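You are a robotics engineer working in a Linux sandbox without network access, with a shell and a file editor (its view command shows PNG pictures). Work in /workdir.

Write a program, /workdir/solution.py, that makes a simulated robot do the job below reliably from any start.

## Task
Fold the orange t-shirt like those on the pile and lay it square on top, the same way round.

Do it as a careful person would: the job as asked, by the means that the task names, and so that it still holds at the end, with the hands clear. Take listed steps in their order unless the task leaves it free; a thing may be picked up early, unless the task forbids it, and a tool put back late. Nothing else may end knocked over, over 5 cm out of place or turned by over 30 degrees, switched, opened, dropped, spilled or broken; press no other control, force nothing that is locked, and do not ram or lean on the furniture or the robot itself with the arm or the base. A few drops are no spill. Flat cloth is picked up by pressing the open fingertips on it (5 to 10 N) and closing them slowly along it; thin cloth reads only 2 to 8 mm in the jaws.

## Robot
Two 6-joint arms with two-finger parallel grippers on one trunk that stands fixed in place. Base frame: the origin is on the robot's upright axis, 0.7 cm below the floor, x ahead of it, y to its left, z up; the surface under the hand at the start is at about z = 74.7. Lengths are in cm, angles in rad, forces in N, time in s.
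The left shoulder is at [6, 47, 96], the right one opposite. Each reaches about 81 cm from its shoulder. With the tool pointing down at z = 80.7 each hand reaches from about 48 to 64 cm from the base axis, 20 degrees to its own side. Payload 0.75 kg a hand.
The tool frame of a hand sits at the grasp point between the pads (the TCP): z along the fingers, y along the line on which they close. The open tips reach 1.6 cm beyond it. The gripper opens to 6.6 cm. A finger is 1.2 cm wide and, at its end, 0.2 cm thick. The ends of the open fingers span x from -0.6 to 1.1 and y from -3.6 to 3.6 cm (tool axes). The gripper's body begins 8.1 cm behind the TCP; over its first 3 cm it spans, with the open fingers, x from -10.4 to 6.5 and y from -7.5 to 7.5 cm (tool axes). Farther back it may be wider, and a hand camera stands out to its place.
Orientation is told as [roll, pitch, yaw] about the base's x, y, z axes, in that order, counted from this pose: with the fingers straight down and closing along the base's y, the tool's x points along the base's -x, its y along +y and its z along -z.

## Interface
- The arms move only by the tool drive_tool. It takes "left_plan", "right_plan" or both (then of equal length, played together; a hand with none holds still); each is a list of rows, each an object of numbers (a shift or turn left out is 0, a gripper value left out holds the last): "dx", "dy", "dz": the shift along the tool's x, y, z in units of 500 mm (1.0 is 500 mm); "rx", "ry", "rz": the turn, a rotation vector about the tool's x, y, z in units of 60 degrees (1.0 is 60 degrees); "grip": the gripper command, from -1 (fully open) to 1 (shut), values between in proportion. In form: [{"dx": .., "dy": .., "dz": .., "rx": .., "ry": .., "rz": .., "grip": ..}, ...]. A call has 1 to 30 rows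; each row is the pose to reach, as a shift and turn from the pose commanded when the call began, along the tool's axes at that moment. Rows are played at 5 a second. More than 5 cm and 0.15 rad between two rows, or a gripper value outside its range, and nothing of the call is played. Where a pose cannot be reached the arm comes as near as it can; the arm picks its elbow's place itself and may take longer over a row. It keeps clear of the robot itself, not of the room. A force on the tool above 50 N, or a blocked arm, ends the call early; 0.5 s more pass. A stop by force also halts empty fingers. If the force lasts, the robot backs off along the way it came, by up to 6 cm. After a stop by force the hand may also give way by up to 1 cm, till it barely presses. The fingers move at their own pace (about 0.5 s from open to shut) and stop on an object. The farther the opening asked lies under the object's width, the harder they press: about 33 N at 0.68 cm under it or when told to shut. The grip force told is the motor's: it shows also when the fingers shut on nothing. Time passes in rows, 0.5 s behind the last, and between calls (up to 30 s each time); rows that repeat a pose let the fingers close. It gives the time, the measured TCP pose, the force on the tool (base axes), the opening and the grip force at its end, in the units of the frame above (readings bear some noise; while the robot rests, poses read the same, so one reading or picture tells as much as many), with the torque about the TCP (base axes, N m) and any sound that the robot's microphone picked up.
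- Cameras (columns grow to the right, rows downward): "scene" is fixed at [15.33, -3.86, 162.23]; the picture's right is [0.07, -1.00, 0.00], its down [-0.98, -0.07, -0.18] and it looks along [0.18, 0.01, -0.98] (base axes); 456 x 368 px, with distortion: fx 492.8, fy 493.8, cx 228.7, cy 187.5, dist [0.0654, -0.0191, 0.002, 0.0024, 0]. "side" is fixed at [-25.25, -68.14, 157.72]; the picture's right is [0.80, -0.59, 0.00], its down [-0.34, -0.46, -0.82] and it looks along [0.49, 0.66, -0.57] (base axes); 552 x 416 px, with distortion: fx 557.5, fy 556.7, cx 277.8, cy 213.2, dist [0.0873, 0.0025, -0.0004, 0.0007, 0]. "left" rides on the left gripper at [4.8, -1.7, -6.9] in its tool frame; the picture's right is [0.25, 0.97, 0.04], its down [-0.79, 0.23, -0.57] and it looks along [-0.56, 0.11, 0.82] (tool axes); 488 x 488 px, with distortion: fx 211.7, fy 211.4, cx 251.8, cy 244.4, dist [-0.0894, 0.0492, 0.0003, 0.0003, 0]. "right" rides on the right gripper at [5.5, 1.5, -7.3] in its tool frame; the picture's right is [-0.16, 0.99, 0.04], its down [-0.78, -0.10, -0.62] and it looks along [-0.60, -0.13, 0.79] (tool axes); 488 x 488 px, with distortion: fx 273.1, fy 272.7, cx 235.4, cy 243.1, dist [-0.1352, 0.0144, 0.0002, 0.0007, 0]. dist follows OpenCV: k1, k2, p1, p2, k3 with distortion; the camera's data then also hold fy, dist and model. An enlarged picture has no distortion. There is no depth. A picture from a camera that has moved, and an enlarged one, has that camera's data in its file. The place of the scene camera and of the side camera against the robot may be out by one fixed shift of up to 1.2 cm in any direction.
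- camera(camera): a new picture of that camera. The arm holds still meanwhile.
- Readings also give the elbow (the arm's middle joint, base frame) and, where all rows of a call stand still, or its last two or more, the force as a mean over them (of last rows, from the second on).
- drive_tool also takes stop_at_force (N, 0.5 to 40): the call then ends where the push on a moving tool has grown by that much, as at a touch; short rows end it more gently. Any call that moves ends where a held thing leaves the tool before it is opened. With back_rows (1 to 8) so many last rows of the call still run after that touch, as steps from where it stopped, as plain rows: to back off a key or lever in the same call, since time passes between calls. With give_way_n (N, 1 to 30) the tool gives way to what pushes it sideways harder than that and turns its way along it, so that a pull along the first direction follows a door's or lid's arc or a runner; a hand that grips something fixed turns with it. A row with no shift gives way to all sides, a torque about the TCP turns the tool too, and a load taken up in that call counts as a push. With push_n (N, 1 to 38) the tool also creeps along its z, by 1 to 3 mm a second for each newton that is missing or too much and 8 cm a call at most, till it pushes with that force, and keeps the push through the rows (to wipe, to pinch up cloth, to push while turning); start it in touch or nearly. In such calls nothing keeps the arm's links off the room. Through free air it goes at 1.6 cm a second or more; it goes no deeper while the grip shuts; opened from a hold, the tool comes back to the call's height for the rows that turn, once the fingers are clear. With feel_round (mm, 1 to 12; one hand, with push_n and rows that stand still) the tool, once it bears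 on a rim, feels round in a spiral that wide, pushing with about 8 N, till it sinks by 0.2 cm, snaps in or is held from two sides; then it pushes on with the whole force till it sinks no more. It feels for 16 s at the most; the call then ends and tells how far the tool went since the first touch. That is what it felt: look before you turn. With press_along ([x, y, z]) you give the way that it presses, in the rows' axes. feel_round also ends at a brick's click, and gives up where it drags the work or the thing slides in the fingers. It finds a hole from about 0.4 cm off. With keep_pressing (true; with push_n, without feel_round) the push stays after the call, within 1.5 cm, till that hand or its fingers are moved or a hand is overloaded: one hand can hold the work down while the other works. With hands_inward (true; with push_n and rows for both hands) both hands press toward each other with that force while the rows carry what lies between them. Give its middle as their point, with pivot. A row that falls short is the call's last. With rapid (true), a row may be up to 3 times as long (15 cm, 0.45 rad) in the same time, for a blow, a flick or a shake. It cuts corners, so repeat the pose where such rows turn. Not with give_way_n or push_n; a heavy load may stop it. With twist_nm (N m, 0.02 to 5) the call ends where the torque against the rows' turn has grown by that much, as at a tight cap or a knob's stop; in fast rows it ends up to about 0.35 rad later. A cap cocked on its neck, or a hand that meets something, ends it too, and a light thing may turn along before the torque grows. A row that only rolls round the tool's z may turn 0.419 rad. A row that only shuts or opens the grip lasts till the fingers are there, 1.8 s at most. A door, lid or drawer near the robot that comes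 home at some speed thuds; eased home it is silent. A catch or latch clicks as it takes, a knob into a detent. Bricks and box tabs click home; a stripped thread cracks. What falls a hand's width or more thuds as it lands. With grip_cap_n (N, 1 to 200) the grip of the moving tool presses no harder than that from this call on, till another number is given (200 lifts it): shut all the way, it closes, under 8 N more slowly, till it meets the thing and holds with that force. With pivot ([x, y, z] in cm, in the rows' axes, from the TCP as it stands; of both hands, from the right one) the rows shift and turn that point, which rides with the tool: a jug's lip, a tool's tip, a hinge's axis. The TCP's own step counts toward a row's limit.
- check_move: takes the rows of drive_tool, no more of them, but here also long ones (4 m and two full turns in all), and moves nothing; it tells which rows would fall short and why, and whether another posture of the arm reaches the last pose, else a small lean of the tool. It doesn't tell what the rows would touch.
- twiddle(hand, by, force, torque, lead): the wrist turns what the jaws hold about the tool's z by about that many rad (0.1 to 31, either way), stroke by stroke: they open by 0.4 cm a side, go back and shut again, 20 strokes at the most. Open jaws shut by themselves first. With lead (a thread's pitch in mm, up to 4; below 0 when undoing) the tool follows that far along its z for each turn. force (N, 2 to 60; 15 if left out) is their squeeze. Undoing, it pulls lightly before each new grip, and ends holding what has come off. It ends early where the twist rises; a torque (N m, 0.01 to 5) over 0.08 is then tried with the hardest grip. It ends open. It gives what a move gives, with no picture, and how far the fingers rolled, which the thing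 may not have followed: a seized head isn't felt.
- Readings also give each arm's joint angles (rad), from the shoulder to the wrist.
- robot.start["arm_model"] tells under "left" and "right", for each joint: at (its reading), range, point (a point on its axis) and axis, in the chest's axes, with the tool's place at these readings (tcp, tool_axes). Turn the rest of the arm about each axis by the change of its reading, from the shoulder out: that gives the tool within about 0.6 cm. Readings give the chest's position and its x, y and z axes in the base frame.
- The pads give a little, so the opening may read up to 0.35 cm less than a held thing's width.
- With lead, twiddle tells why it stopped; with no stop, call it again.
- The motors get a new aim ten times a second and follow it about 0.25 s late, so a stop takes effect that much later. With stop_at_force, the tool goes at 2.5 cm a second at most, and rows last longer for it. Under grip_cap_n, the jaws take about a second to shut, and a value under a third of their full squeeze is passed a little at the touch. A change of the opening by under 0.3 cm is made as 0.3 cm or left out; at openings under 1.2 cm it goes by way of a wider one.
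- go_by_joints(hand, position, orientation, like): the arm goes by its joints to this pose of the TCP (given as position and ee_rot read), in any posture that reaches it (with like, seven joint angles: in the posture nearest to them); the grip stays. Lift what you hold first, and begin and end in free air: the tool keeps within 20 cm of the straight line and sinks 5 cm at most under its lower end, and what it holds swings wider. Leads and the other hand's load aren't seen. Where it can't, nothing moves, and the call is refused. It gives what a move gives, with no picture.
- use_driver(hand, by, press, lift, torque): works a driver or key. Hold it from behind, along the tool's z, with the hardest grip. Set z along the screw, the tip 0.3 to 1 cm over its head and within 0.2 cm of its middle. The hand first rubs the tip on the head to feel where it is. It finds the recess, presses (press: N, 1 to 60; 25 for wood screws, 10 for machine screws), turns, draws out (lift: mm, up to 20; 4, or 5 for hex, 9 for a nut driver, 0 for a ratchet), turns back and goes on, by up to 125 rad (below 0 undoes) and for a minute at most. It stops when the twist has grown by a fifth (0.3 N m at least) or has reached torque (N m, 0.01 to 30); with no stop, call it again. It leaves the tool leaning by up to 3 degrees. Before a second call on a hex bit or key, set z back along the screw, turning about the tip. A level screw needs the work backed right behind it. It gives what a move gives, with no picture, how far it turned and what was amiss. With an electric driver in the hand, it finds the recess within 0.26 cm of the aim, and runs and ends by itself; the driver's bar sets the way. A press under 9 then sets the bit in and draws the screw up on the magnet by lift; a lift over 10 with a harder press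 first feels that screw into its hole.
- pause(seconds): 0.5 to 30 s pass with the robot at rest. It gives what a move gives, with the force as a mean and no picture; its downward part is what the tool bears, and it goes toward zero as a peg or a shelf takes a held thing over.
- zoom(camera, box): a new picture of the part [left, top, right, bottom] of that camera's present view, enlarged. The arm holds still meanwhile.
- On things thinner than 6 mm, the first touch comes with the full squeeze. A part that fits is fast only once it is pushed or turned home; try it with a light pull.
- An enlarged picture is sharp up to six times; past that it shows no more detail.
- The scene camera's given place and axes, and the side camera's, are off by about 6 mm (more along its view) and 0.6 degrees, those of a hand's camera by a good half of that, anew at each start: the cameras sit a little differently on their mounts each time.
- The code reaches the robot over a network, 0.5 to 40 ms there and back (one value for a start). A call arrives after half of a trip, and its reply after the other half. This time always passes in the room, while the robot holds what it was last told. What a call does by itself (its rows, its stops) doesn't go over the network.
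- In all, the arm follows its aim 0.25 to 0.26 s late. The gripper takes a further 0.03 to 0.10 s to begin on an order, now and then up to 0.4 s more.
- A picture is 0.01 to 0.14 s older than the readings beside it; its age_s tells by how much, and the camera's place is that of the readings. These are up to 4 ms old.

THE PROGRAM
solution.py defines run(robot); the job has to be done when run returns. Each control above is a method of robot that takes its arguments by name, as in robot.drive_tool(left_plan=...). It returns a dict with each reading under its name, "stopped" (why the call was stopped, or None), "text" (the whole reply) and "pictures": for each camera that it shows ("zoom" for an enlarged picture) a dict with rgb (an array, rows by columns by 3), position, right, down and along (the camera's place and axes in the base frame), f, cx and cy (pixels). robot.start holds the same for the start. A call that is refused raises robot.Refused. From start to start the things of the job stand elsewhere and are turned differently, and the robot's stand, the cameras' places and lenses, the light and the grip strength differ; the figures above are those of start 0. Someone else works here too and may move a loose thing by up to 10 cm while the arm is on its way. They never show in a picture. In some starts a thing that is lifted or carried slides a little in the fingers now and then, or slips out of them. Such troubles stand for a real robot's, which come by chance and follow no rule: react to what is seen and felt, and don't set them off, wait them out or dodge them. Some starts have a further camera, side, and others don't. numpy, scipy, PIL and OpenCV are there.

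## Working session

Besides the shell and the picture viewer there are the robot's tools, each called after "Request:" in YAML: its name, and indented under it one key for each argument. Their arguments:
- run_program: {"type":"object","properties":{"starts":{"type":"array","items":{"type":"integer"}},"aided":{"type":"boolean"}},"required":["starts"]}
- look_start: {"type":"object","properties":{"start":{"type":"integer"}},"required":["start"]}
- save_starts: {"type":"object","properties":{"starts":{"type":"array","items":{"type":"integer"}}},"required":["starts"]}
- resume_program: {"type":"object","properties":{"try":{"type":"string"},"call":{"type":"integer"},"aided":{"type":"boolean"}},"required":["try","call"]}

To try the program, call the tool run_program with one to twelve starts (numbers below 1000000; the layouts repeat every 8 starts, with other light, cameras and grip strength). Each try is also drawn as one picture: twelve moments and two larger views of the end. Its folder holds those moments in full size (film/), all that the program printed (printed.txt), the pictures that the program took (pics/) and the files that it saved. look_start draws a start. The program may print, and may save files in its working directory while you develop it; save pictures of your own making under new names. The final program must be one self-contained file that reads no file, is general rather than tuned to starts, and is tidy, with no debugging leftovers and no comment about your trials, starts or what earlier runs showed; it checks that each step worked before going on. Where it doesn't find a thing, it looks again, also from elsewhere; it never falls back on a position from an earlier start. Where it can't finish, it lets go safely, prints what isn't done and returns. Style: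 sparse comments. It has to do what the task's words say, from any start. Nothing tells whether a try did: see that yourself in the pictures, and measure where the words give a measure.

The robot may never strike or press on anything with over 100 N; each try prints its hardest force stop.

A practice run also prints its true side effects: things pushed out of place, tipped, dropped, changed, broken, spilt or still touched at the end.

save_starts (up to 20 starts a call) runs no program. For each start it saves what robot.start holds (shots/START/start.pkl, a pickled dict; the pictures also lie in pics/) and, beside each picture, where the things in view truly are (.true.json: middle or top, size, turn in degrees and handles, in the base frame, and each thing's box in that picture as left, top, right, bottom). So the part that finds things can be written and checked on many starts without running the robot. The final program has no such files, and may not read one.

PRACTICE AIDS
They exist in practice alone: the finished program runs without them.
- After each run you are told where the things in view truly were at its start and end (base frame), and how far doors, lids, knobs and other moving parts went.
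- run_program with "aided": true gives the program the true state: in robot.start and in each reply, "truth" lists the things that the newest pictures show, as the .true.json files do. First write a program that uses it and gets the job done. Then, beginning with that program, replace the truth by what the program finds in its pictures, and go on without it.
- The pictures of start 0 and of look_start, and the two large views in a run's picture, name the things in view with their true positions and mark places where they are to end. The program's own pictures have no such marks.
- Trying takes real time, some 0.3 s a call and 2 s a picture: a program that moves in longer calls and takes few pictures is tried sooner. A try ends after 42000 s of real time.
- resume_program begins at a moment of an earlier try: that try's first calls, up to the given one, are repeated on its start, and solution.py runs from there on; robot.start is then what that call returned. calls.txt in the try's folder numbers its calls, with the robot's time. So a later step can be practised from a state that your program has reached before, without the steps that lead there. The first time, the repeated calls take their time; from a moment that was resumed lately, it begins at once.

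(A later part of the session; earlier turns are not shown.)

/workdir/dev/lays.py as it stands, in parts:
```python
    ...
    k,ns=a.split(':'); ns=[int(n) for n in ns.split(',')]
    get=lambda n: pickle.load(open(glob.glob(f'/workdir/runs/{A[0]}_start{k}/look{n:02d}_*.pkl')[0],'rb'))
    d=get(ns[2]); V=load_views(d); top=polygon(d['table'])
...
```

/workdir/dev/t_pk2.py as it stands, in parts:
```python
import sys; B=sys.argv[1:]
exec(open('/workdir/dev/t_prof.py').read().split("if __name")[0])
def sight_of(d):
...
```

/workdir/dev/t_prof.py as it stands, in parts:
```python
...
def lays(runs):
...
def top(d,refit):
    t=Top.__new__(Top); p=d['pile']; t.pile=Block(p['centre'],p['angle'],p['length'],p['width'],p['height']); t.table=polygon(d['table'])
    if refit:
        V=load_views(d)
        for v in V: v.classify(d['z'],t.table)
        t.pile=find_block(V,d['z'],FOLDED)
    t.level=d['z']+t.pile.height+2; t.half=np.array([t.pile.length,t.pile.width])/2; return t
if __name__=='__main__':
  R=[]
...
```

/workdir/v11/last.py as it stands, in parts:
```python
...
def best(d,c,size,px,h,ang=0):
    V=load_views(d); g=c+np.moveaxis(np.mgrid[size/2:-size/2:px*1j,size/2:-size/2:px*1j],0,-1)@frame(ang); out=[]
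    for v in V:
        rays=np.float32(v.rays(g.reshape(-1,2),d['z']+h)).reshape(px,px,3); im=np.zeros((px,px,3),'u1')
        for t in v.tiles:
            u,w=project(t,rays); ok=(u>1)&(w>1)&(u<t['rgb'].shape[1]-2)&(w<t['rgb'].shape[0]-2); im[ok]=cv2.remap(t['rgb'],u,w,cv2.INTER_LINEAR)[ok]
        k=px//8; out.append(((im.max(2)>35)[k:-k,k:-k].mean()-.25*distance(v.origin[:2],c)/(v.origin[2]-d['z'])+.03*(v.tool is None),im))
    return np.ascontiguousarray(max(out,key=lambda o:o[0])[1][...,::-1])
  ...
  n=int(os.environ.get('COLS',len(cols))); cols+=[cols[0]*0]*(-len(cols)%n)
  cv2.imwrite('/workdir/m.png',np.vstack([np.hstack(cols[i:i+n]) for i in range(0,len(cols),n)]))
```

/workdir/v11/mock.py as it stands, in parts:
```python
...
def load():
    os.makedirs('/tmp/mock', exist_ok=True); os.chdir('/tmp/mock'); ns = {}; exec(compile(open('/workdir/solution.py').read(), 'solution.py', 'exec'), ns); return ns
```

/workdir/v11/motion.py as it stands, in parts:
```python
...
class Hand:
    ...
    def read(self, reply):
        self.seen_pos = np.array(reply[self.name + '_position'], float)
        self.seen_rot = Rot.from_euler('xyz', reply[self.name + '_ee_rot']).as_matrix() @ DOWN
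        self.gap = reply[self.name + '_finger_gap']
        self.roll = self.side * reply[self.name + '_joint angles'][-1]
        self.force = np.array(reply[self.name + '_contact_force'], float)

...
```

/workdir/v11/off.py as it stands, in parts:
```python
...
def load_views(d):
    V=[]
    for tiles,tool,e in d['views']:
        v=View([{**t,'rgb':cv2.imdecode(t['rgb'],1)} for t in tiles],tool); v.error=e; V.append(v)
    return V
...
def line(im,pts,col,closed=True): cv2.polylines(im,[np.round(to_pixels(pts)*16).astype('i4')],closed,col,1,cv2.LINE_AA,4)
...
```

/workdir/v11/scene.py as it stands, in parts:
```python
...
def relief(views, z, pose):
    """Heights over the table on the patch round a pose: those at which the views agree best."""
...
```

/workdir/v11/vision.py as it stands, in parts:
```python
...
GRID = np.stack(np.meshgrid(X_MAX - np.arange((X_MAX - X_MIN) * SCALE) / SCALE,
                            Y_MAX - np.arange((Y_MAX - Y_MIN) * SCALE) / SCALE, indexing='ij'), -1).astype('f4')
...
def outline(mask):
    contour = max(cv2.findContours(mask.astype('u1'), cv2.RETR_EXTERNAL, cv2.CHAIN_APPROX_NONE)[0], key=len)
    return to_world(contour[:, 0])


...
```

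```bash
cd /workdir/dev; cat > t_rel.py <<'E'
import sys; B=sys.argv[1:]
exec(open('/workdir/dev/t_prof.py').read().split("if __name")[0])
cols=[]
for k,l,(b,la,t0,t1),re_ in lays(B[:1]):
    if f'{k}:{l[2]}' not in B[1:]: continue
    T=top(b,re_); V=load_views(t1); H=relief(V,t1['z'],T.pile.pose)-T.pile.height
    px=380; im=best(t1,T.pile.centre,30,px,T.pile.height+2,T.pile.angle)
    hm=cv2.resize(cv2.applyColorMap(np.uint8(np.clip((H+3)/8*255,0,255)),cv2.COLORMAP_JET),(px,px))
    uv=lambda l: tuple(int(x) for x in ((15-np.array(l)[::-1])/30*px))
    for i in (im,hm): cv2.rectangle(i,uv(T.half),uv(-T.half),(255,255,255),1)
    for a in range(-12,13,4):
        for c in (-11.5,-9.5,-5,0,5,9.5,11.5): cv2.putText(hm,'%.1f'%H[int((15-a)*8),int((15-c)*8)],(uv([a,c])[0]-11,uv([a,c])[1]+4),0,.33,(0,0,0),1)
    cv2.putText(im,f'{k} {l[2]} h {T.pile.height:.1f}',(2,12),0,.45,(255,255,255),1); cols.append(np.vstack([im,hm]))
cv2.imwrite('/workdir/m.png',np.hstack(cols))
E
sed -i "1a exec(open('/workdir/dev/last.py').read().split('if __name')[0])" t_rel.py; timeout 570 python3 t_rel.py 057 205:59 207:45 207:73 209:28 202:46
```

```text
(no output)
```

View /workdir/m.png

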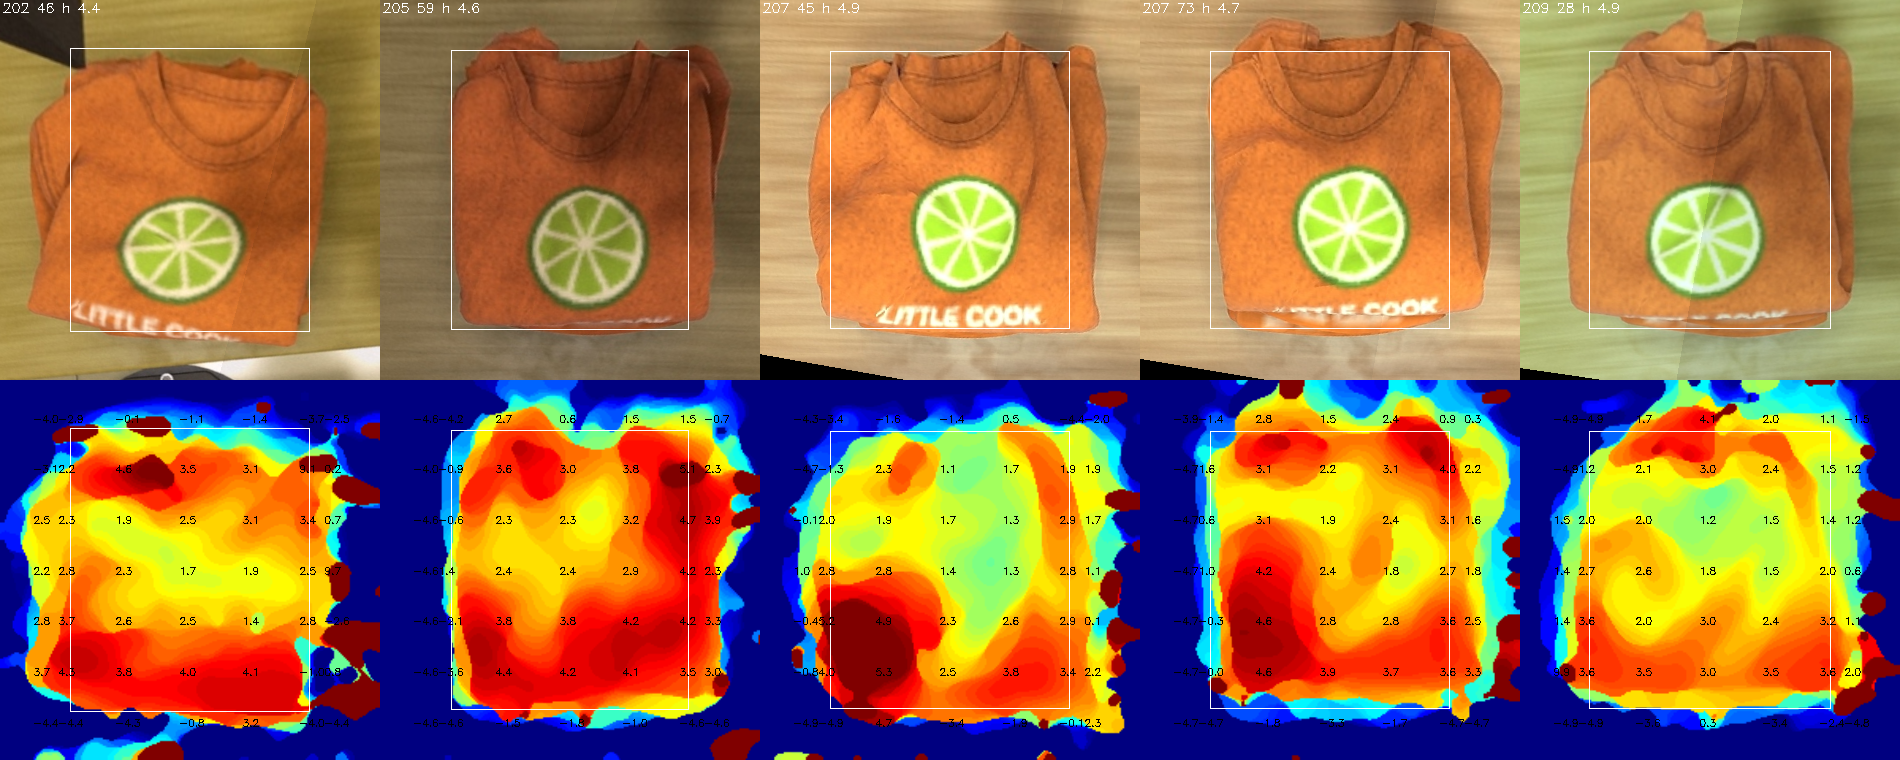

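```bash
cd /workdir/runs; for d in 049_* 053_* 054_* 055_* 056_*; do awk -v k=${d: -3} '/^LOOK.* strip/{s=$0} /^strip/{o=$2 $3; h=$(NF-1) $NF} /^drawn/{print k, o, h, substr($0,1,110); n=split(s,a,"] \\["); print "      neck", substr(a[n],1,22)} /^packet/{if(!p[o]++){ i=index($0,"size"); print "      ", substr($0,i,15)}}' $d/log.txt | sed -E 's/([0-9]\.[0-9]{2})[0-9]+/\1/g' | paste - - - ; done | tr -s ' \t' ' ' | cut -c1-200
```

```text
109 [74.71.09] [-43.8-47.1] drawn 8.37 true [7. 0.23] seen -7.02 short 1.34 moves [-0.85 -0.85 neck 73.4, 4.6, 74.0] 0.49 size 23.2 19.7 
110 [73.18.88] [-47.6-47.8] drawn 7.05 true [ 6.48 -0.47] seen -12.40 short 0 moves [] neck 72.8, 3.3, 73.5] 0.49 size 24.3 18.8 
111 [74.10.95] [-47.7-49.8] drawn 6.55 true [7.11 0.42] seen -11.90 short 0 moves [] neck 72.9, -0.7, 73.3] 0.52 size 23.7 19.7 
112 [74.07.01] [-48.2-48.2] drawn 7.04 true [ 7.89 -0.52] seen -11.99 short 0 moves [] neck 73.2, 1.4, 74.9] 0.51 size 22.9 19.7 
113 [73.31. [-46.7-47.3] drawn 7.53 true [6.93 0.77] seen -7.08 short 0.45 moves [-0.9 -0.95 neck 71.9, 0.8, 74.9] 0.46 size 23.3 17.7 
114 [75.39.84] [-46.7-48.9] drawn 8.02 true [7.75 1.6 ] seen -7.87 short 0.15 moves [-1.5 -1.6 -1. neck 74.4, 1.6, 73.9] 0.48 size 24.0 18.9 
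115 [74.06.49] [-48.4-48.2] drawn 7.53 true [7.9 0.16] seen -7.78 short -0.24 moves [-0.4 -0.35 neck 72.9, 2.4, 74.4] 0.51 size 23.7 19.2 
117 [75.21.79] [-48.8-48.9] drawn 7.96 true [9.21 0.43] seen -9.21 short -1.25 moves [] neck 73.9, 3.0, 74.1] 0.55 size 23.4 20.8 
118 [73.84.97] [-46.4-47.7] drawn 8.02 true [7.14 0.84] seen -6.97 short 1.05 moves [-1.1 -1.1 - neck 73.4, 1.5, 73.4] 0.46 size 23.5 18.7 
121 [73.26.99] [-47.1-47.2] drawn 9.06 true [ 7.91 -0.13] seen -7.91 short 1.15 moves [-0.45 -0.4 neck 72.9, 1.5, 74.9] 0.47 size 22.7 17.9 
122 [76.86.06] [-47.46-48.36] drawn 10.96 true [10.2 -0. ] seen -10.01 short 0.95 moves [-0.15] neck 75.8, 5.1, 73.9] 0.5 r size 23.0 19.8 
123 [74.22.1 -48.1] drawn 7.55 true [8.1 0.45] seen -7.90 short -0.35 moves [-0.45 -0.4 neck 73.2, 0.9, 74.2] 0.48 size 23.0 19.4 
124 [76.97-0.7 -48.6] drawn 9.95 true [8.8 0.31] seen -8.80 short 1.14 moves [ 0.2 0.1 0 neck 75.5, 0.8, 74.1] 0.47 size 23.5 18.9 
125 [73.57.5 [-49.2-48.8] drawn 6.94 true [8.19 0.5 ] seen -8.99 short 0 moves [-1.05 -1.2 -1.55] neck 72.0, 1.7, 74.1] 0.52 size 24.4 20.0 
126 [72.91.29] [-46.7-48.02] drawn 8.05 true [7.87 0.58] seen -7.80 short 0.25 moves [-0.5 -0.5 - neck 72.1, 3.2, 73.5] 0.47 size 23.4 19.4 
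127 [74.97-0.15] [-48.5-48.5] drawn 8.05 true [7.8 0.02] seen -7.80 short 0.25 moves [-0.85] neck 73.8, 0.5, 73.3] 0.49 size 23.7 19.2 
128 [73.21.15] -48.4] drawn 8.58 true [8.82 0.2 ] seen -8.73 short -0.14 moves [-0.2 -0. - neck 71.7, 5.4, 74.9] 0.54 size 23.8 20.0 
129 [72.93-0.29] -46.7] drawn 6.50 true [ 5.41 -0.06] seen -5.25 short 1.25 moves [] neck 72.5, 2.1, 74.9] 0.46 size 22.7 19.1 
132 [74.73.16] [-45.06-46.22] drawn 9.51 true [ 9.18 -0.64] seen -14.86 short 0 moves [] neck 74.4, 7.3, 74.1] 0.45 size 22.3 17.9 
133 [74.55.6 [-48.9-48.86] drawn 7.46 true [8.38 0.72] seen -8.41 short -0.95 moves [-0.9 -0.8 neck 73.2, 1.9, 74.0] 0.52 size 24.1 20.0 
134 [73.26.46] -46.5] drawn 6.46 true [6.04 0.73] seen -5.71 short 0.74 moves [-0.9 -0.8 - neck 73.4, 0.0, 73.4] 0.47 size 23.3 18.7 
136 [73.19.42] -48.] drawn 8.52 true [ 7.9 -0.31] seen -7.57 short 0.94 moves [] neck 72.4, 6.5, 74.9] 0.51 size 23.0 20.6 
137 [74.65-1.77] [-48.16-47.76] drawn 8.51 true [8.77 0.73] seen -8.86 short -0.34 moves [] neck 73.5, -0.5, 74.9] 0.46 size 23.2 18.7 
138 [75.99.63] [-47.-48.2] drawn 7.40 true [ 7.43 -1.02] seen -12.75 short 0 moves [] neck 74.6, 1.4, 73.9] 0.51 size 23.8 19.8 
139 [73.36.47] -48.] drawn 8.54 true [9.15 0.67] seen -9.09 short -0.54 moves [-1.15 -1.25 - neck 72.4, 5.8, 74.2] 0.5 r size 23.6 18.7 
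140 [75.37.6 -49.4] drawn 8.50 true [7.96 0.9 ] seen -7.75 short 0.75 moves [-0.1 -0.65] neck 74.6, 3.7, 74.1] 0.54 size 23.6 20.3 
141 [74.83.57] [-49.-48.6] drawn 8.06 true [ 9.28 -0.76] seen -13.41 short 0 moves [] neck 73.3, 3.0, 74.1] 0.55 size 24.9 21.7 
142 [72.91.97] [-47.9-47.4] drawn 7.54 true [ 7. -0.87] seen -6.89 short 0.64 moves [0.85 0.85 0 neck 72.1, 1.6, 73.5] 0.49 size 23.5 19.2 
143 [74.16-0.78] [-48.4-48.6] drawn 6.54 true [7.37 0.92] seen -11.89 short 0 moves [] neck 72.8, -1.4, 73.3] 0.51 size 23.9 19.9 
144 [73.30.12] -47.1] drawn 6.57 true [ 5.5 -0.21] seen -11.92 short 0 moves [] neck 72.3, -0.3, 75.2] 0.43 size 23.3 16.8 
145 [74.67.68] -48.] drawn 8.46 true [6.64 0.51] seen -13.81 short 0 moves [] neck 73.9, 0.2, 74.9] 0.45 size 24.0 17.7 
147 [75.28.15] -49.3] drawn 7.96 true [8.02 1.17] seen -7.91 short 0.04 moves [-1.5 -1.4 neck 74.0, 1.5, 74.2] 0.46 size 23.3 18.4 
149 [73.62.68] [-47.32-46.36] drawn 7.54 true [ 9.1 -0.2] seen -8.99 short -1.44 moves [-0.45 -0.4 neck 72.5, 4.0, 74.0] 0.49 size 23.2 19.3 
151 [71.31-1.92] [-47.2-47.8] drawn 5.62 true [5.61 0.54] seen -5.37 short 0.25 moves [] neck 70.6, -5.9, 73.4] 0.47 size 24.4 18.1 
152 [72.84.43] -48.1] drawn 5.02 true [5.19 0.55] seen -10.37 short 0 moves [] neck 71.3, 1.9, 74.9] 0.5 r size 24.0 20.4 
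153 [74.39-0.15] [-46.6-46.9] drawn 9.03 true [7.63 1.08] seen -7.08 short 0 moves [-1. -1. -1.05 -1.15] neck 73.7, 0.4, 74.9] 0.43 size 22.9 16.3 
153 [73.17.58] [-46.7-46.4] drawn 7.93 true [ 5.4 -0.16] seen -5.08 short 0 moves [0.25 0.35] neck 72.3, 2.1, 74.9] 0.4 r size 24.4 15.4 
154 [74.77.2 -47.2] drawn 9.97 true [10.68 0.74] seen -10.72 short -0.75 moves [] neck 73.4, 4.3, 74.1] 0.47 size 23.8 18.3 
155 [72.24.1 [-48.2-48.8] drawn 7.54 true [ 9.2 -0.53] seen -9.19 short -1.64 moves [0.7 0.7 neck 71.3, 4.1, 74.4] 0.46 size 23.0 18.5 
156 [75.29-2.7 [-45.3-46.3] drawn 10.47 true [8.97 0.89] seen -8.72 short 1.75 moves [] neck 74.2, -0.8, 74.1] 0.44 size 21.9 19.6 
157 [70.91.01] [-45.66-46.16] drawn 6.03 true [4.63 0.7 ] seen -4.48 short 1.55 moves [-1.2 -1.05 neck 69.9, 4.4, 74.0] 0.48 size 23.5 19.1 
157 [73.92.4 -47.9] drawn 9.45 true [8.89 0.53] seen -8.80 short 0.65 moves [-1.15 -1.05 -1. neck 72.8, 4.3, 74.0] 0.49 size 23.2 18.6 
158 [75.44.08] [-46.16-48.16] drawn 9.03 true [6.8 0.07] seen -6.68 short 2.35 moves [-0.2 -0.1] neck 74.4, 2.2, 73.4] 0.49 size 23.6 19.8 
159 [74.85.15] [-47.4-47.7] drawn 8.06 true [7.7 0.43] seen -7.71 short 0.35 moves [-0.8 -0.7 - neck 73.8, -0.2, 73.3] 0.48 size 24.0 18.7 
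160 [73.05.5 -48.] drawn 8.05 true [9.6 0.02] seen -13.40 short 0 moves [] neck 72.3, 4.0, 74.9] 0.52 size 23.6 19.8 
161 [74.41.44] [-44.5-44.7] drawn 7.94 true [6.61 0.68] seen -6.99 short 0.95 moves [] neck 73.1, -0.5, 74.9] 0.44 size 22.8 18.8 
161 [74.89.05] [-46.9-47.4] drawn 8.97 true [7.7 0.38] seen -7.42 short 1.55 moves [-0.35 -0.35 -0 neck 73.8, 0.3, 74.9] 0.43 size 23.1 16.9 
162 [76.75.39] [-47.26-45.66] drawn 9.45 true [10.19 0.56] seen -10.10 short -0.64 moves [] neck 75.4, 0.4, 73.9] 0.46 size 23.3 19.1 
163 [73.84.2 -48.1] drawn 9.44 true [9.21 0.1 ] seen -8.99 short 0.44 moves [0.1 0.1 0.1 neck 72.7, 3.7, 74.3] 0.48 size 23.2 17.7 
164 [74.95-2.54] [-47.7-47.9] drawn 8.60 true [8.99 0.44] seen -13.95 short 0 moves [] neck 74.3, 0.3, 74.4] 0.51 size 23.4 20.4 
165 [74.44.69] [-48.3-47.7] drawn 10.02 true [10.45 0.14] seen -10.67 short -0.64 moves [-0.8 -0.7 neck 72.7, 5.3, 74.0] 0.52 size 24.4 19.5 
166 [72.73-0.82] -47.9] drawn 5.05 true [4.29 0.38] seen -4.60 short 0.45 moves [] neck 72.1, 0.4, 73.4] 0.49 size 23.1 19.0 
167 [74.51.3 [-48.1-48.16] drawn 9.99 true [10.09 1.46] seen -10.24 short -0.25 moves [-1.2 -1.2 neck 73.2, 1.6, 73.3] 0.5 r size 23.4 19.8 
```

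```bash
cd /workdir/dev; cat > hemv.py <<'E'
import sys; A=sys.argv[1:]; sys.argv=['x']
exec(open('/workdir/dev/last.py').read().split("if __name")[0])
px=int(A[1]); cols=[]
for a in A[2:]:
    k,ns=a.split(':'); ims=[]
    for n in map(int,ns.split(',')):
        d=pickle.load(open(glob.glob(f'/workdir/runs/{A[0]}_start{k}/look{n:02d}_*.pkl')[0],'rb'))
        im=best(d,np.array([52,0]),56,px,.5 if not ims else 1.5)
        mk=np.unpackbits(d['mask']).reshape(GRID.shape[:2])>0
        if mk.any(): cv2.polylines(im,[np.int32((28-(outline(mk)-[52,0]))[:,::-1]/56*px)],True,(255,255,0),1)
        im=np.ascontiguousarray(im[:,px//5:-px//5])
        for x in range(25,80,5): v=int((80-x)/56*px); cv2.line(im,(0,v),(8,v),(255,255,255)); cv2.putText(im,str(x),(9,v+4),0,.35,(255,255,255),1)
        cv2.putText(im,f'{k} {n}',(40,12),0,.45,(255,255,255),1); ims.append(im)
    cols.append(np.vstack(ims))
cv2.imwrite('/workdir/m.png',np.hstack(cols))
E
python3 hemv.py 057 400 205:28,29,30 205:52,53,54 207:13,14,15 207:37,38,39 207:66,67,68 209:19,20,21 209:57,58,59 201:15,16,17
```

```text
(no output)
```

View /workdir/m.png

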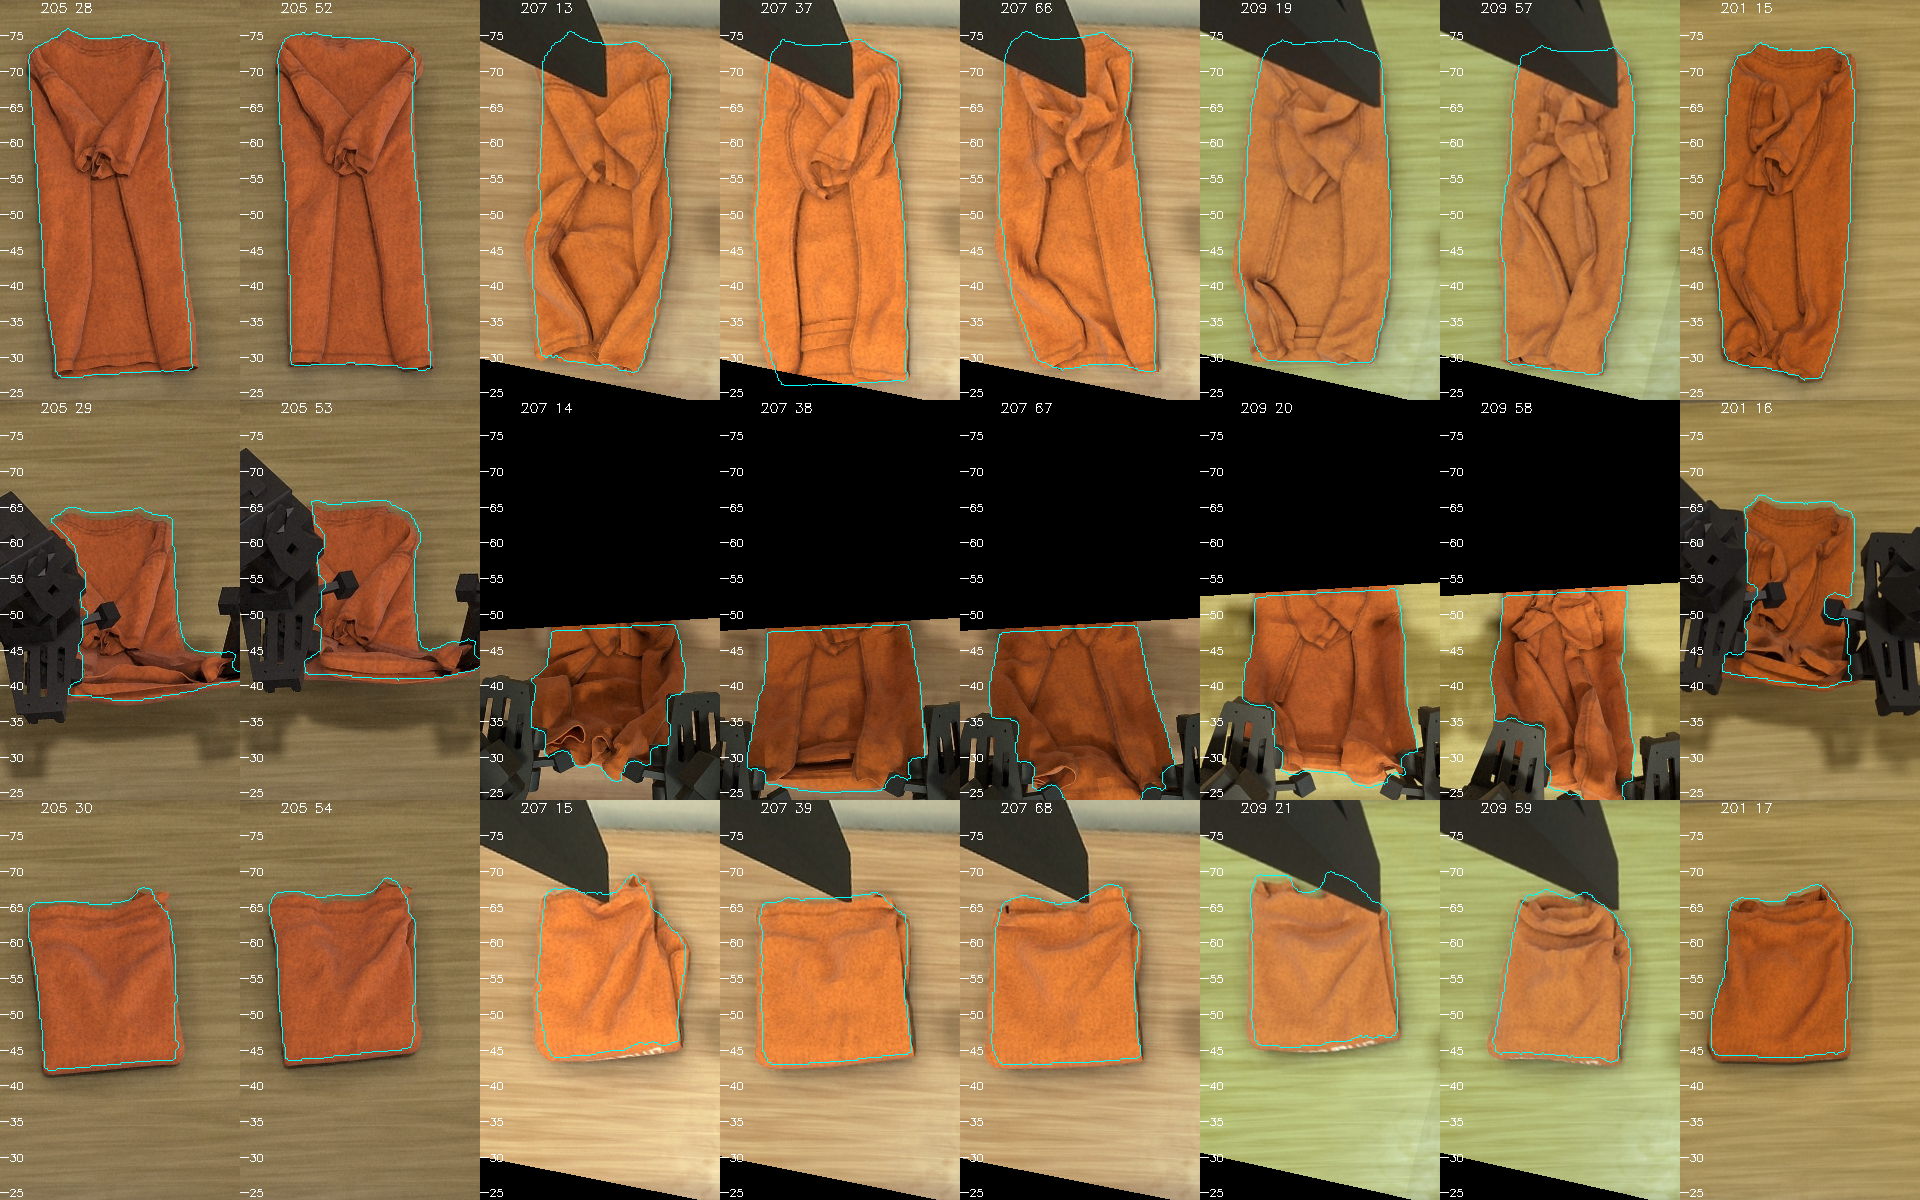

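```bash
cd /workdir/dev; python3 - <<'E'
import cv2,glob,numpy as np
ims=[]
for n in (0,54,55,56,57,58,59,60):
    im=cv2.imread(glob.glob(f'/workdir/runs/057_start203/look{n:02d}_*.jpg')[0])[80:340,300:650]
    im=cv2.resize(im,None,fx=1.35,fy=1.35); cv2.putText(im,str(n),(5,20),0,.6,(255,255,255),2); ims.append(im)
cv2.imwrite('/workdir/m.png',np.vstack([np.hstack(ims[:4]),np.hstack(ims[4:])]))
E
cat ed.py t_full.py; sed -n 1,83p mock.py
```

```text
def sub(f,a,b):
    f='/workdir/dev/'+f; s=open(f).read(); assert s.count(a)==1,(f,a,s.count(a)); open(f,'w').write(s.replace(a,b))
import sys; sys.path.insert(0,'/workdir/dev')
from mock import *
ns=load(); J=ns['Job']
H=np.array([[-1.5, 0], [0, 5.3], [-4.8, 14.7], [-14, 26.3], [-21, 21], [-19.8, 17], [-46.6, 16.5], [-46.6, 0]]); F=np.vstack([H,H[::-1]*[1,-1]])
A=F.copy(); A[:,1]=A[:,1].clip(None,9.5); B=A.copy(); B[:,1]=B[:,1].clip(-9.5); P=B.copy(); P[:,0]=P[:,0].clip(-22.6); T=F.copy(); T[:,0]=T[:,0].clip(None,-14)
D=np.vstack([H[:7],[[-14,-26.3]],H[2::-1]*[1,-1]])
PILES=list(zip([(49.4,-36.4),(48.4,-26.4),(41.8,-33.2),(47,-44.6),(38.6,-38),(53.8,-19.7),(50.9,-34.5),(42.7,-45.1)], [24,-36,41,-83,48,-2,18,33]))
def state(poly):
    m.shapes=[(np.array(poly,float),ORANGE)] if poly is not None else []; m.tee=dict(name='orange t-shirt',top_z=76,corners=[[0,0,0]],own_corners=[],neck=[49,39,0],lies_open=.5)
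def after(name,then):
    f=getattr(J,name)
    def g(self,*a,**k):
        r=f(self,*a,**k); then(self,*a); return r
    setattr(J,name,g)
after('trail',lambda s,h,*a: state(np.array([[40,-6],[48,6],[46,24],[34,24],[33,6]])*[1,h.side]))
def taut(s):
    m.n+=1; state(place((D-D[6])*[1,-1],[28.5,-26],.65) if m.n==1 else place(T,[14.5,0],np.pi))
after('lay_taut',taut)
def hem(s):
    m.k+=1; state(place(F,[73,m.y],m.a))
    if m.k==1: m.shapes.append((np.array([[58+4*np.cos(a),4*np.sin(a)] for a in np.arange(0,6.2,.3)]),(160,200,80)))
after('lay_by_hem',hem)
f0=J.look
def lk(self,*a):
    w=sys._getframe(1).f_code.co_name; print(' ',w,end='',flush=True)
    if w=='change_hands': state([[27,-5],[57,-5],[56,25],[28,25]])
    return f0(self,*a)
J.look=lk
S=np.array([[0,9.5],[-20,9.5],[-44,17],[-46.6,10]]); S=np.vstack([S,S[::-1]*[1,-1]])
after('fold_sleeve',lambda s,*a: state(place(S,[73,m.y],m.a)))
after('fold_corners',lambda s,*a: state(place(B,[73,m.y],m.a)))
after('fold_hem',lambda s,*a: state(place(P,[60,m.y],m.a)))
def sl(self,hand,p,*a):
    if hand.side<0: a,b=p; m.pile=(b.origin-2*ns['unit'](b.origin-a.origin),b.angle)
def tw(self,p,g,spin): b=ns['Pose'](*g,p.angle+.8*spin); state(place(P,b.world([11.3,0]),b.angle))
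after('tow',tw)
after('slide',sl)
def mp(self,w):
    f1(self,w); m.j+=1; return (2,2*(k%3-1),1,.3) if m.j==1 else (0,0,0,0)
f1=J.misplacement; J.misplacement=mp
after('lay_on_pile',lambda s,*a: (state(None),setattr(m,'load',2 if m.again else 9),setattr(m,'again',1)))
ns['relief']=lambda *a: np.zeros((240,240))+5+m.load
ns['Top'].roughness=property(lambda s:.25)
def rel(s):
    if m.load==9 and getattr(m,'clearing',0): m.load=0; state(place(F,[73,m.y],m.a))
after('release',rel)
f2=J.clear_pile
def cp(self): m.clearing=1; f2(self); m.clearing=0
J.clear_pile=cp
after('push_pile',lambda s,*a: setattr(m,'pile',(s.pile.centre*1.,s.pile.angle)))
for k in map(int,sys.argv[1]):
    print('layout',k); m=Mock(); m.n=m.k=m.j=m.load=m.c0=0; m.again=k!=2; m.y=2*(k%3-1); m.a=.04*(k%3-1); m.pile=np.array(PILES[k][0]),np.radians(PILES[k][1]); state([[40,0],[56,2],[58,18],[42,20]]); ns['run'](m)
"""Kinematic stand-in for the robot: only for catching Python errors and refused rows."""
import pickle, numpy as np, cv2, os, sys
from scipy.spatial.transform import Rotation as Rot
DOWN = np.diag([-1., 1., -1.])
sys.path.insert(0,'/workdir/dev'); from ik import ik, LIM
import traceback
def where(): return [f'{f.name}:{f.lineno}' for f in traceback.extract_stack() if f.filename=='solution.py' and f.name not in ('play','move','carry','run','main','steer')]
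class Refused(Exception): pass
class Mock:
    Refused = Refused
    def __init__(self, k=0):
        self.start = pickle.load(open(f'/workdir/shots/{k}/start.pkl', 'rb')); s = self.start
        self.z = 74.2; self.clock = 0
        self.pose = {h: [np.array(s[h + '_position']), Rot.from_euler('xyz', s[h + '_ee_rot']).as_matrix() @ DOWN, -1.] for h in ('left', 'right')}
        self.mount = {}; self.q = {h: ik(h, *self.pose[h][:2]) for h in self.pose}; self.said = set()
        for h in self.pose:
            p, R, _ = self.pose[h]; c = s['pictures'][h]
            self.mount[h] = {k: R.T @ (np.array(c[k]) - (p if k == 'position' else 0)) for k in ('position', 'right', 'down', 'along')}
        rng = np.random.default_rng(0); n = cv2.GaussianBlur(rng.normal(size=(1200, 1800)).astype('f4'), (0, 0), 9, sigmaY=2.); n /= n.std()
        self.wood = (np.array([200, 170, 120]) * (1 + .05 * n[..., None])).astype('f4')
        self.wood[~self.poly([[22, -60], [80, -60], [80, 48], [22, 48]])] = 60
        self.pile = np.array([48., -36]), .4
        self.shapes = []; self.tee = None; self.on_release = lambda: None
    def say(self, *a):
        k = (a[0], a[1], str(where()))
        if k not in self.said: self.said.add(k); print(*a, where())
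    def px(self, p): return ((np.array([110, 90]) - np.asarray(p, float)) * 10)[..., ::-1]
    def poly(self, p):
        m = np.zeros((1200, 1800), 'u1'); cv2.fillPoly(m, [self.px(p).astype('i4')], 1); return m > 0
    def reply(self, **kw):
        r = dict(stopped=None, text='', clock=self.clock); r.update(kw)
        for h, (p, R, g) in self.pose.items():
            q = p.copy(); q[2] = max(q[2], self.z + 1.6 * -R[2, 2])
            r.update({h + '_position': q.tolist(), h + '_ee_rot': Rot.from_matrix(R @ DOWN.T).as_euler('xyz').tolist(), h + '_finger_gap': max(.6, 3.3 * (1 - g)), h + '_contact_force': [0, 0, 15 * max(0, self.z - (p[2] + 1.6 * R[2, 2] - (1.65 * (1 - g) + .3) * abs(R[2, 1])))], h + '_joint angles': list(self.q[h] * (-1 if h == 'left' else 1))})
        return r
    def drive_tool(self, left_plan=None, right_plan=None, **o):
        stopped = None; released = False
        if left_plan and right_plan: assert len(left_plan) == len(right_plan)
        for h, plan in (('left', left_plan), ('right', right_plan)):
            if not plan: continue
            assert 1 <= len(plan) <= 30
            p0, R0, g0 = self.pose[h]; sh = np.array([6, 47 if h == 'left' else -47, 96]); k = 3 if o.get('rapid') else 1
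            for row in plan:
                p = p0 + R0 @ np.array([row['dx'], row['dy'], row['dz']]) * 50; R = R0 @ Rot.from_rotvec(np.array([row['rx'], row['ry'], row['rz']]) * np.pi / 3).as_matrix()
                assert np.linalg.norm(p - self.pose[h][0]) <= 5 * k and Rot.from_matrix(R.T @ self.pose[h][1]).magnitude() <= (.419 if np.allclose(p, self.pose[h][0], atol=1e-6) and np.allclose(R[:, 2], self.pose[h][1][:, 2], atol=1e-6) else .15 * k) and abs(row['grip']) <= 1, (h, p, self.pose[h][0], Rot.from_matrix(R.T @ self.pose[h][1]).magnitude())
                if np.linalg.norm(p - 20 * R[:, 2] - sh) > 60.2: self.say('out of reach', h, p)
                q = ik(h, p, R, self.q[h]); bad = (q < LIM[:, 0] + .02) | (q > LIM[:, 1] - [0, 0, 0, .1, .05, .1]) | (abs(q) > 2.95)
                if bad[[0, 1, 3, 4, 5]].any(): self.say('limit', h, np.flatnonzero(bad) + 1, p.round(), q.round(2))
                if abs(q[4]) < .2: self.say('singular', h, p.round(), q.round(2))
                if abs(q - self.q[h]).max() > .6: self.say('fast', h, p.round(), q.round(2))
                self.q[h] = q
                self.pose[h] = [p, R, row['grip']]
                if o.get('stop_at_force') and p[2] < self.z + 1.6: stopped = 'force'; break
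            released |= g0 > .9 and self.pose[h][2] < .5
        self.clock += len(left_plan or right_plan) * .2 + .5
        if released: self.on_release()
        return self.reply(stopped=stopped)
    def go_by_joints(self, hand, position, orientation):
        self.pose[hand][:2] = np.array(position), Rot.from_euler('xyz', orientation).as_matrix() @ DOWN; self.q[hand] = ik(hand, *self.pose[hand][:2]); return self.reply()
    def zoom(self, camera, box):
        c = dict(self.start['pictures'][camera])
        if camera in self.pose:
            p, R, _ = self.pose[camera]; c.update({k: R @ v + (p if k == 'position' else 0) for k, v in self.mount[camera].items()})
        w, h = 2 * (box[2] - box[0]), 2 * (box[3] - box[1]); f, cx, cy = 2 * c['f'], 2 * (c['cx'] - box[0]), 2 * (c['cy'] - box[1])
        u, v = np.meshgrid(np.arange(w), np.arange(h)); d = ((u - cx) / f)[..., None] * np.array(c['right']) + ((v - cy) / f)[..., None] * np.array(c['down']) + np.array(c['along']); e = np.array(c['position'])
        def hit(z): return e[:2] + d[..., :2] * ((z - e[2]) / np.minimum(d[..., 2], -.01))[..., None]
        tex = self.wood.copy()
        for pts, col in self.shapes: tex[self.poly(pts)] = col
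        q = self.px(hit(self.z)).astype('f4'); rgb = cv2.remap(tex, q[..., 0], q[..., 1], cv2.INTER_LINEAR, borderValue=(60, 60, 60))
        ce, a = self.pile; A = np.array([[np.cos(a), np.sin(a)], [-np.sin(a), np.cos(a)]])
        for hh in (0, 1.4, 2.8, 4.2, 5.6):
            l = (hit(self.z + hh) - ce) @ A.T; rgb[(abs(l) < [10.8, 9.7]).all(-1)] = (200, 105, 45)
        rgb[np.linalg.norm(l - [-3.6, 0], axis=-1) < 4.3] = (160, 200, 80)
        out = dict(rgb=rgb.clip(0, 255).astype('u1'), f=f, cx=cx, cy=cy, **{k: c[k] for k in ('position', 'right', 'down', 'along')})
        return self.reply(pictures={'zoom': out}, truth=[self.tee] if self.tee else [])
    def camera(self, camera):
        r = self.zoom(camera, [0, 0, 244, 244]); r['pictures'][camera] = r['pictures']['zoom']; return r
ORANGE = (200, 105, 45)
HALF = np.array([[0, 5.5], [-3.5, 15], [-9, 23.5], [-17, 19], [-15, 15.5], [-43, 16]]); FLAT = np.vstack([HALF, HALF[::-1] * [1, -1]])
DIAG = np.vstack([HALF, [[-15, -16], [-9, -23.5], [-3.5, -15], [0, -5.5]]])
def place(p, xy, a): return np.array(p) @ np.array([[np.cos(a), np.sin(a)], [-np.sin(a), np.cos(a)]]) + xy
def load():
    os.makedirs('/tmp/mock', exist_ok=True); os.chdir('/tmp/mock'); ns = {}; exec(compile(open('/workdir/solution.py').read(), 'solution.py', 'exec'), ns); return ns
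```

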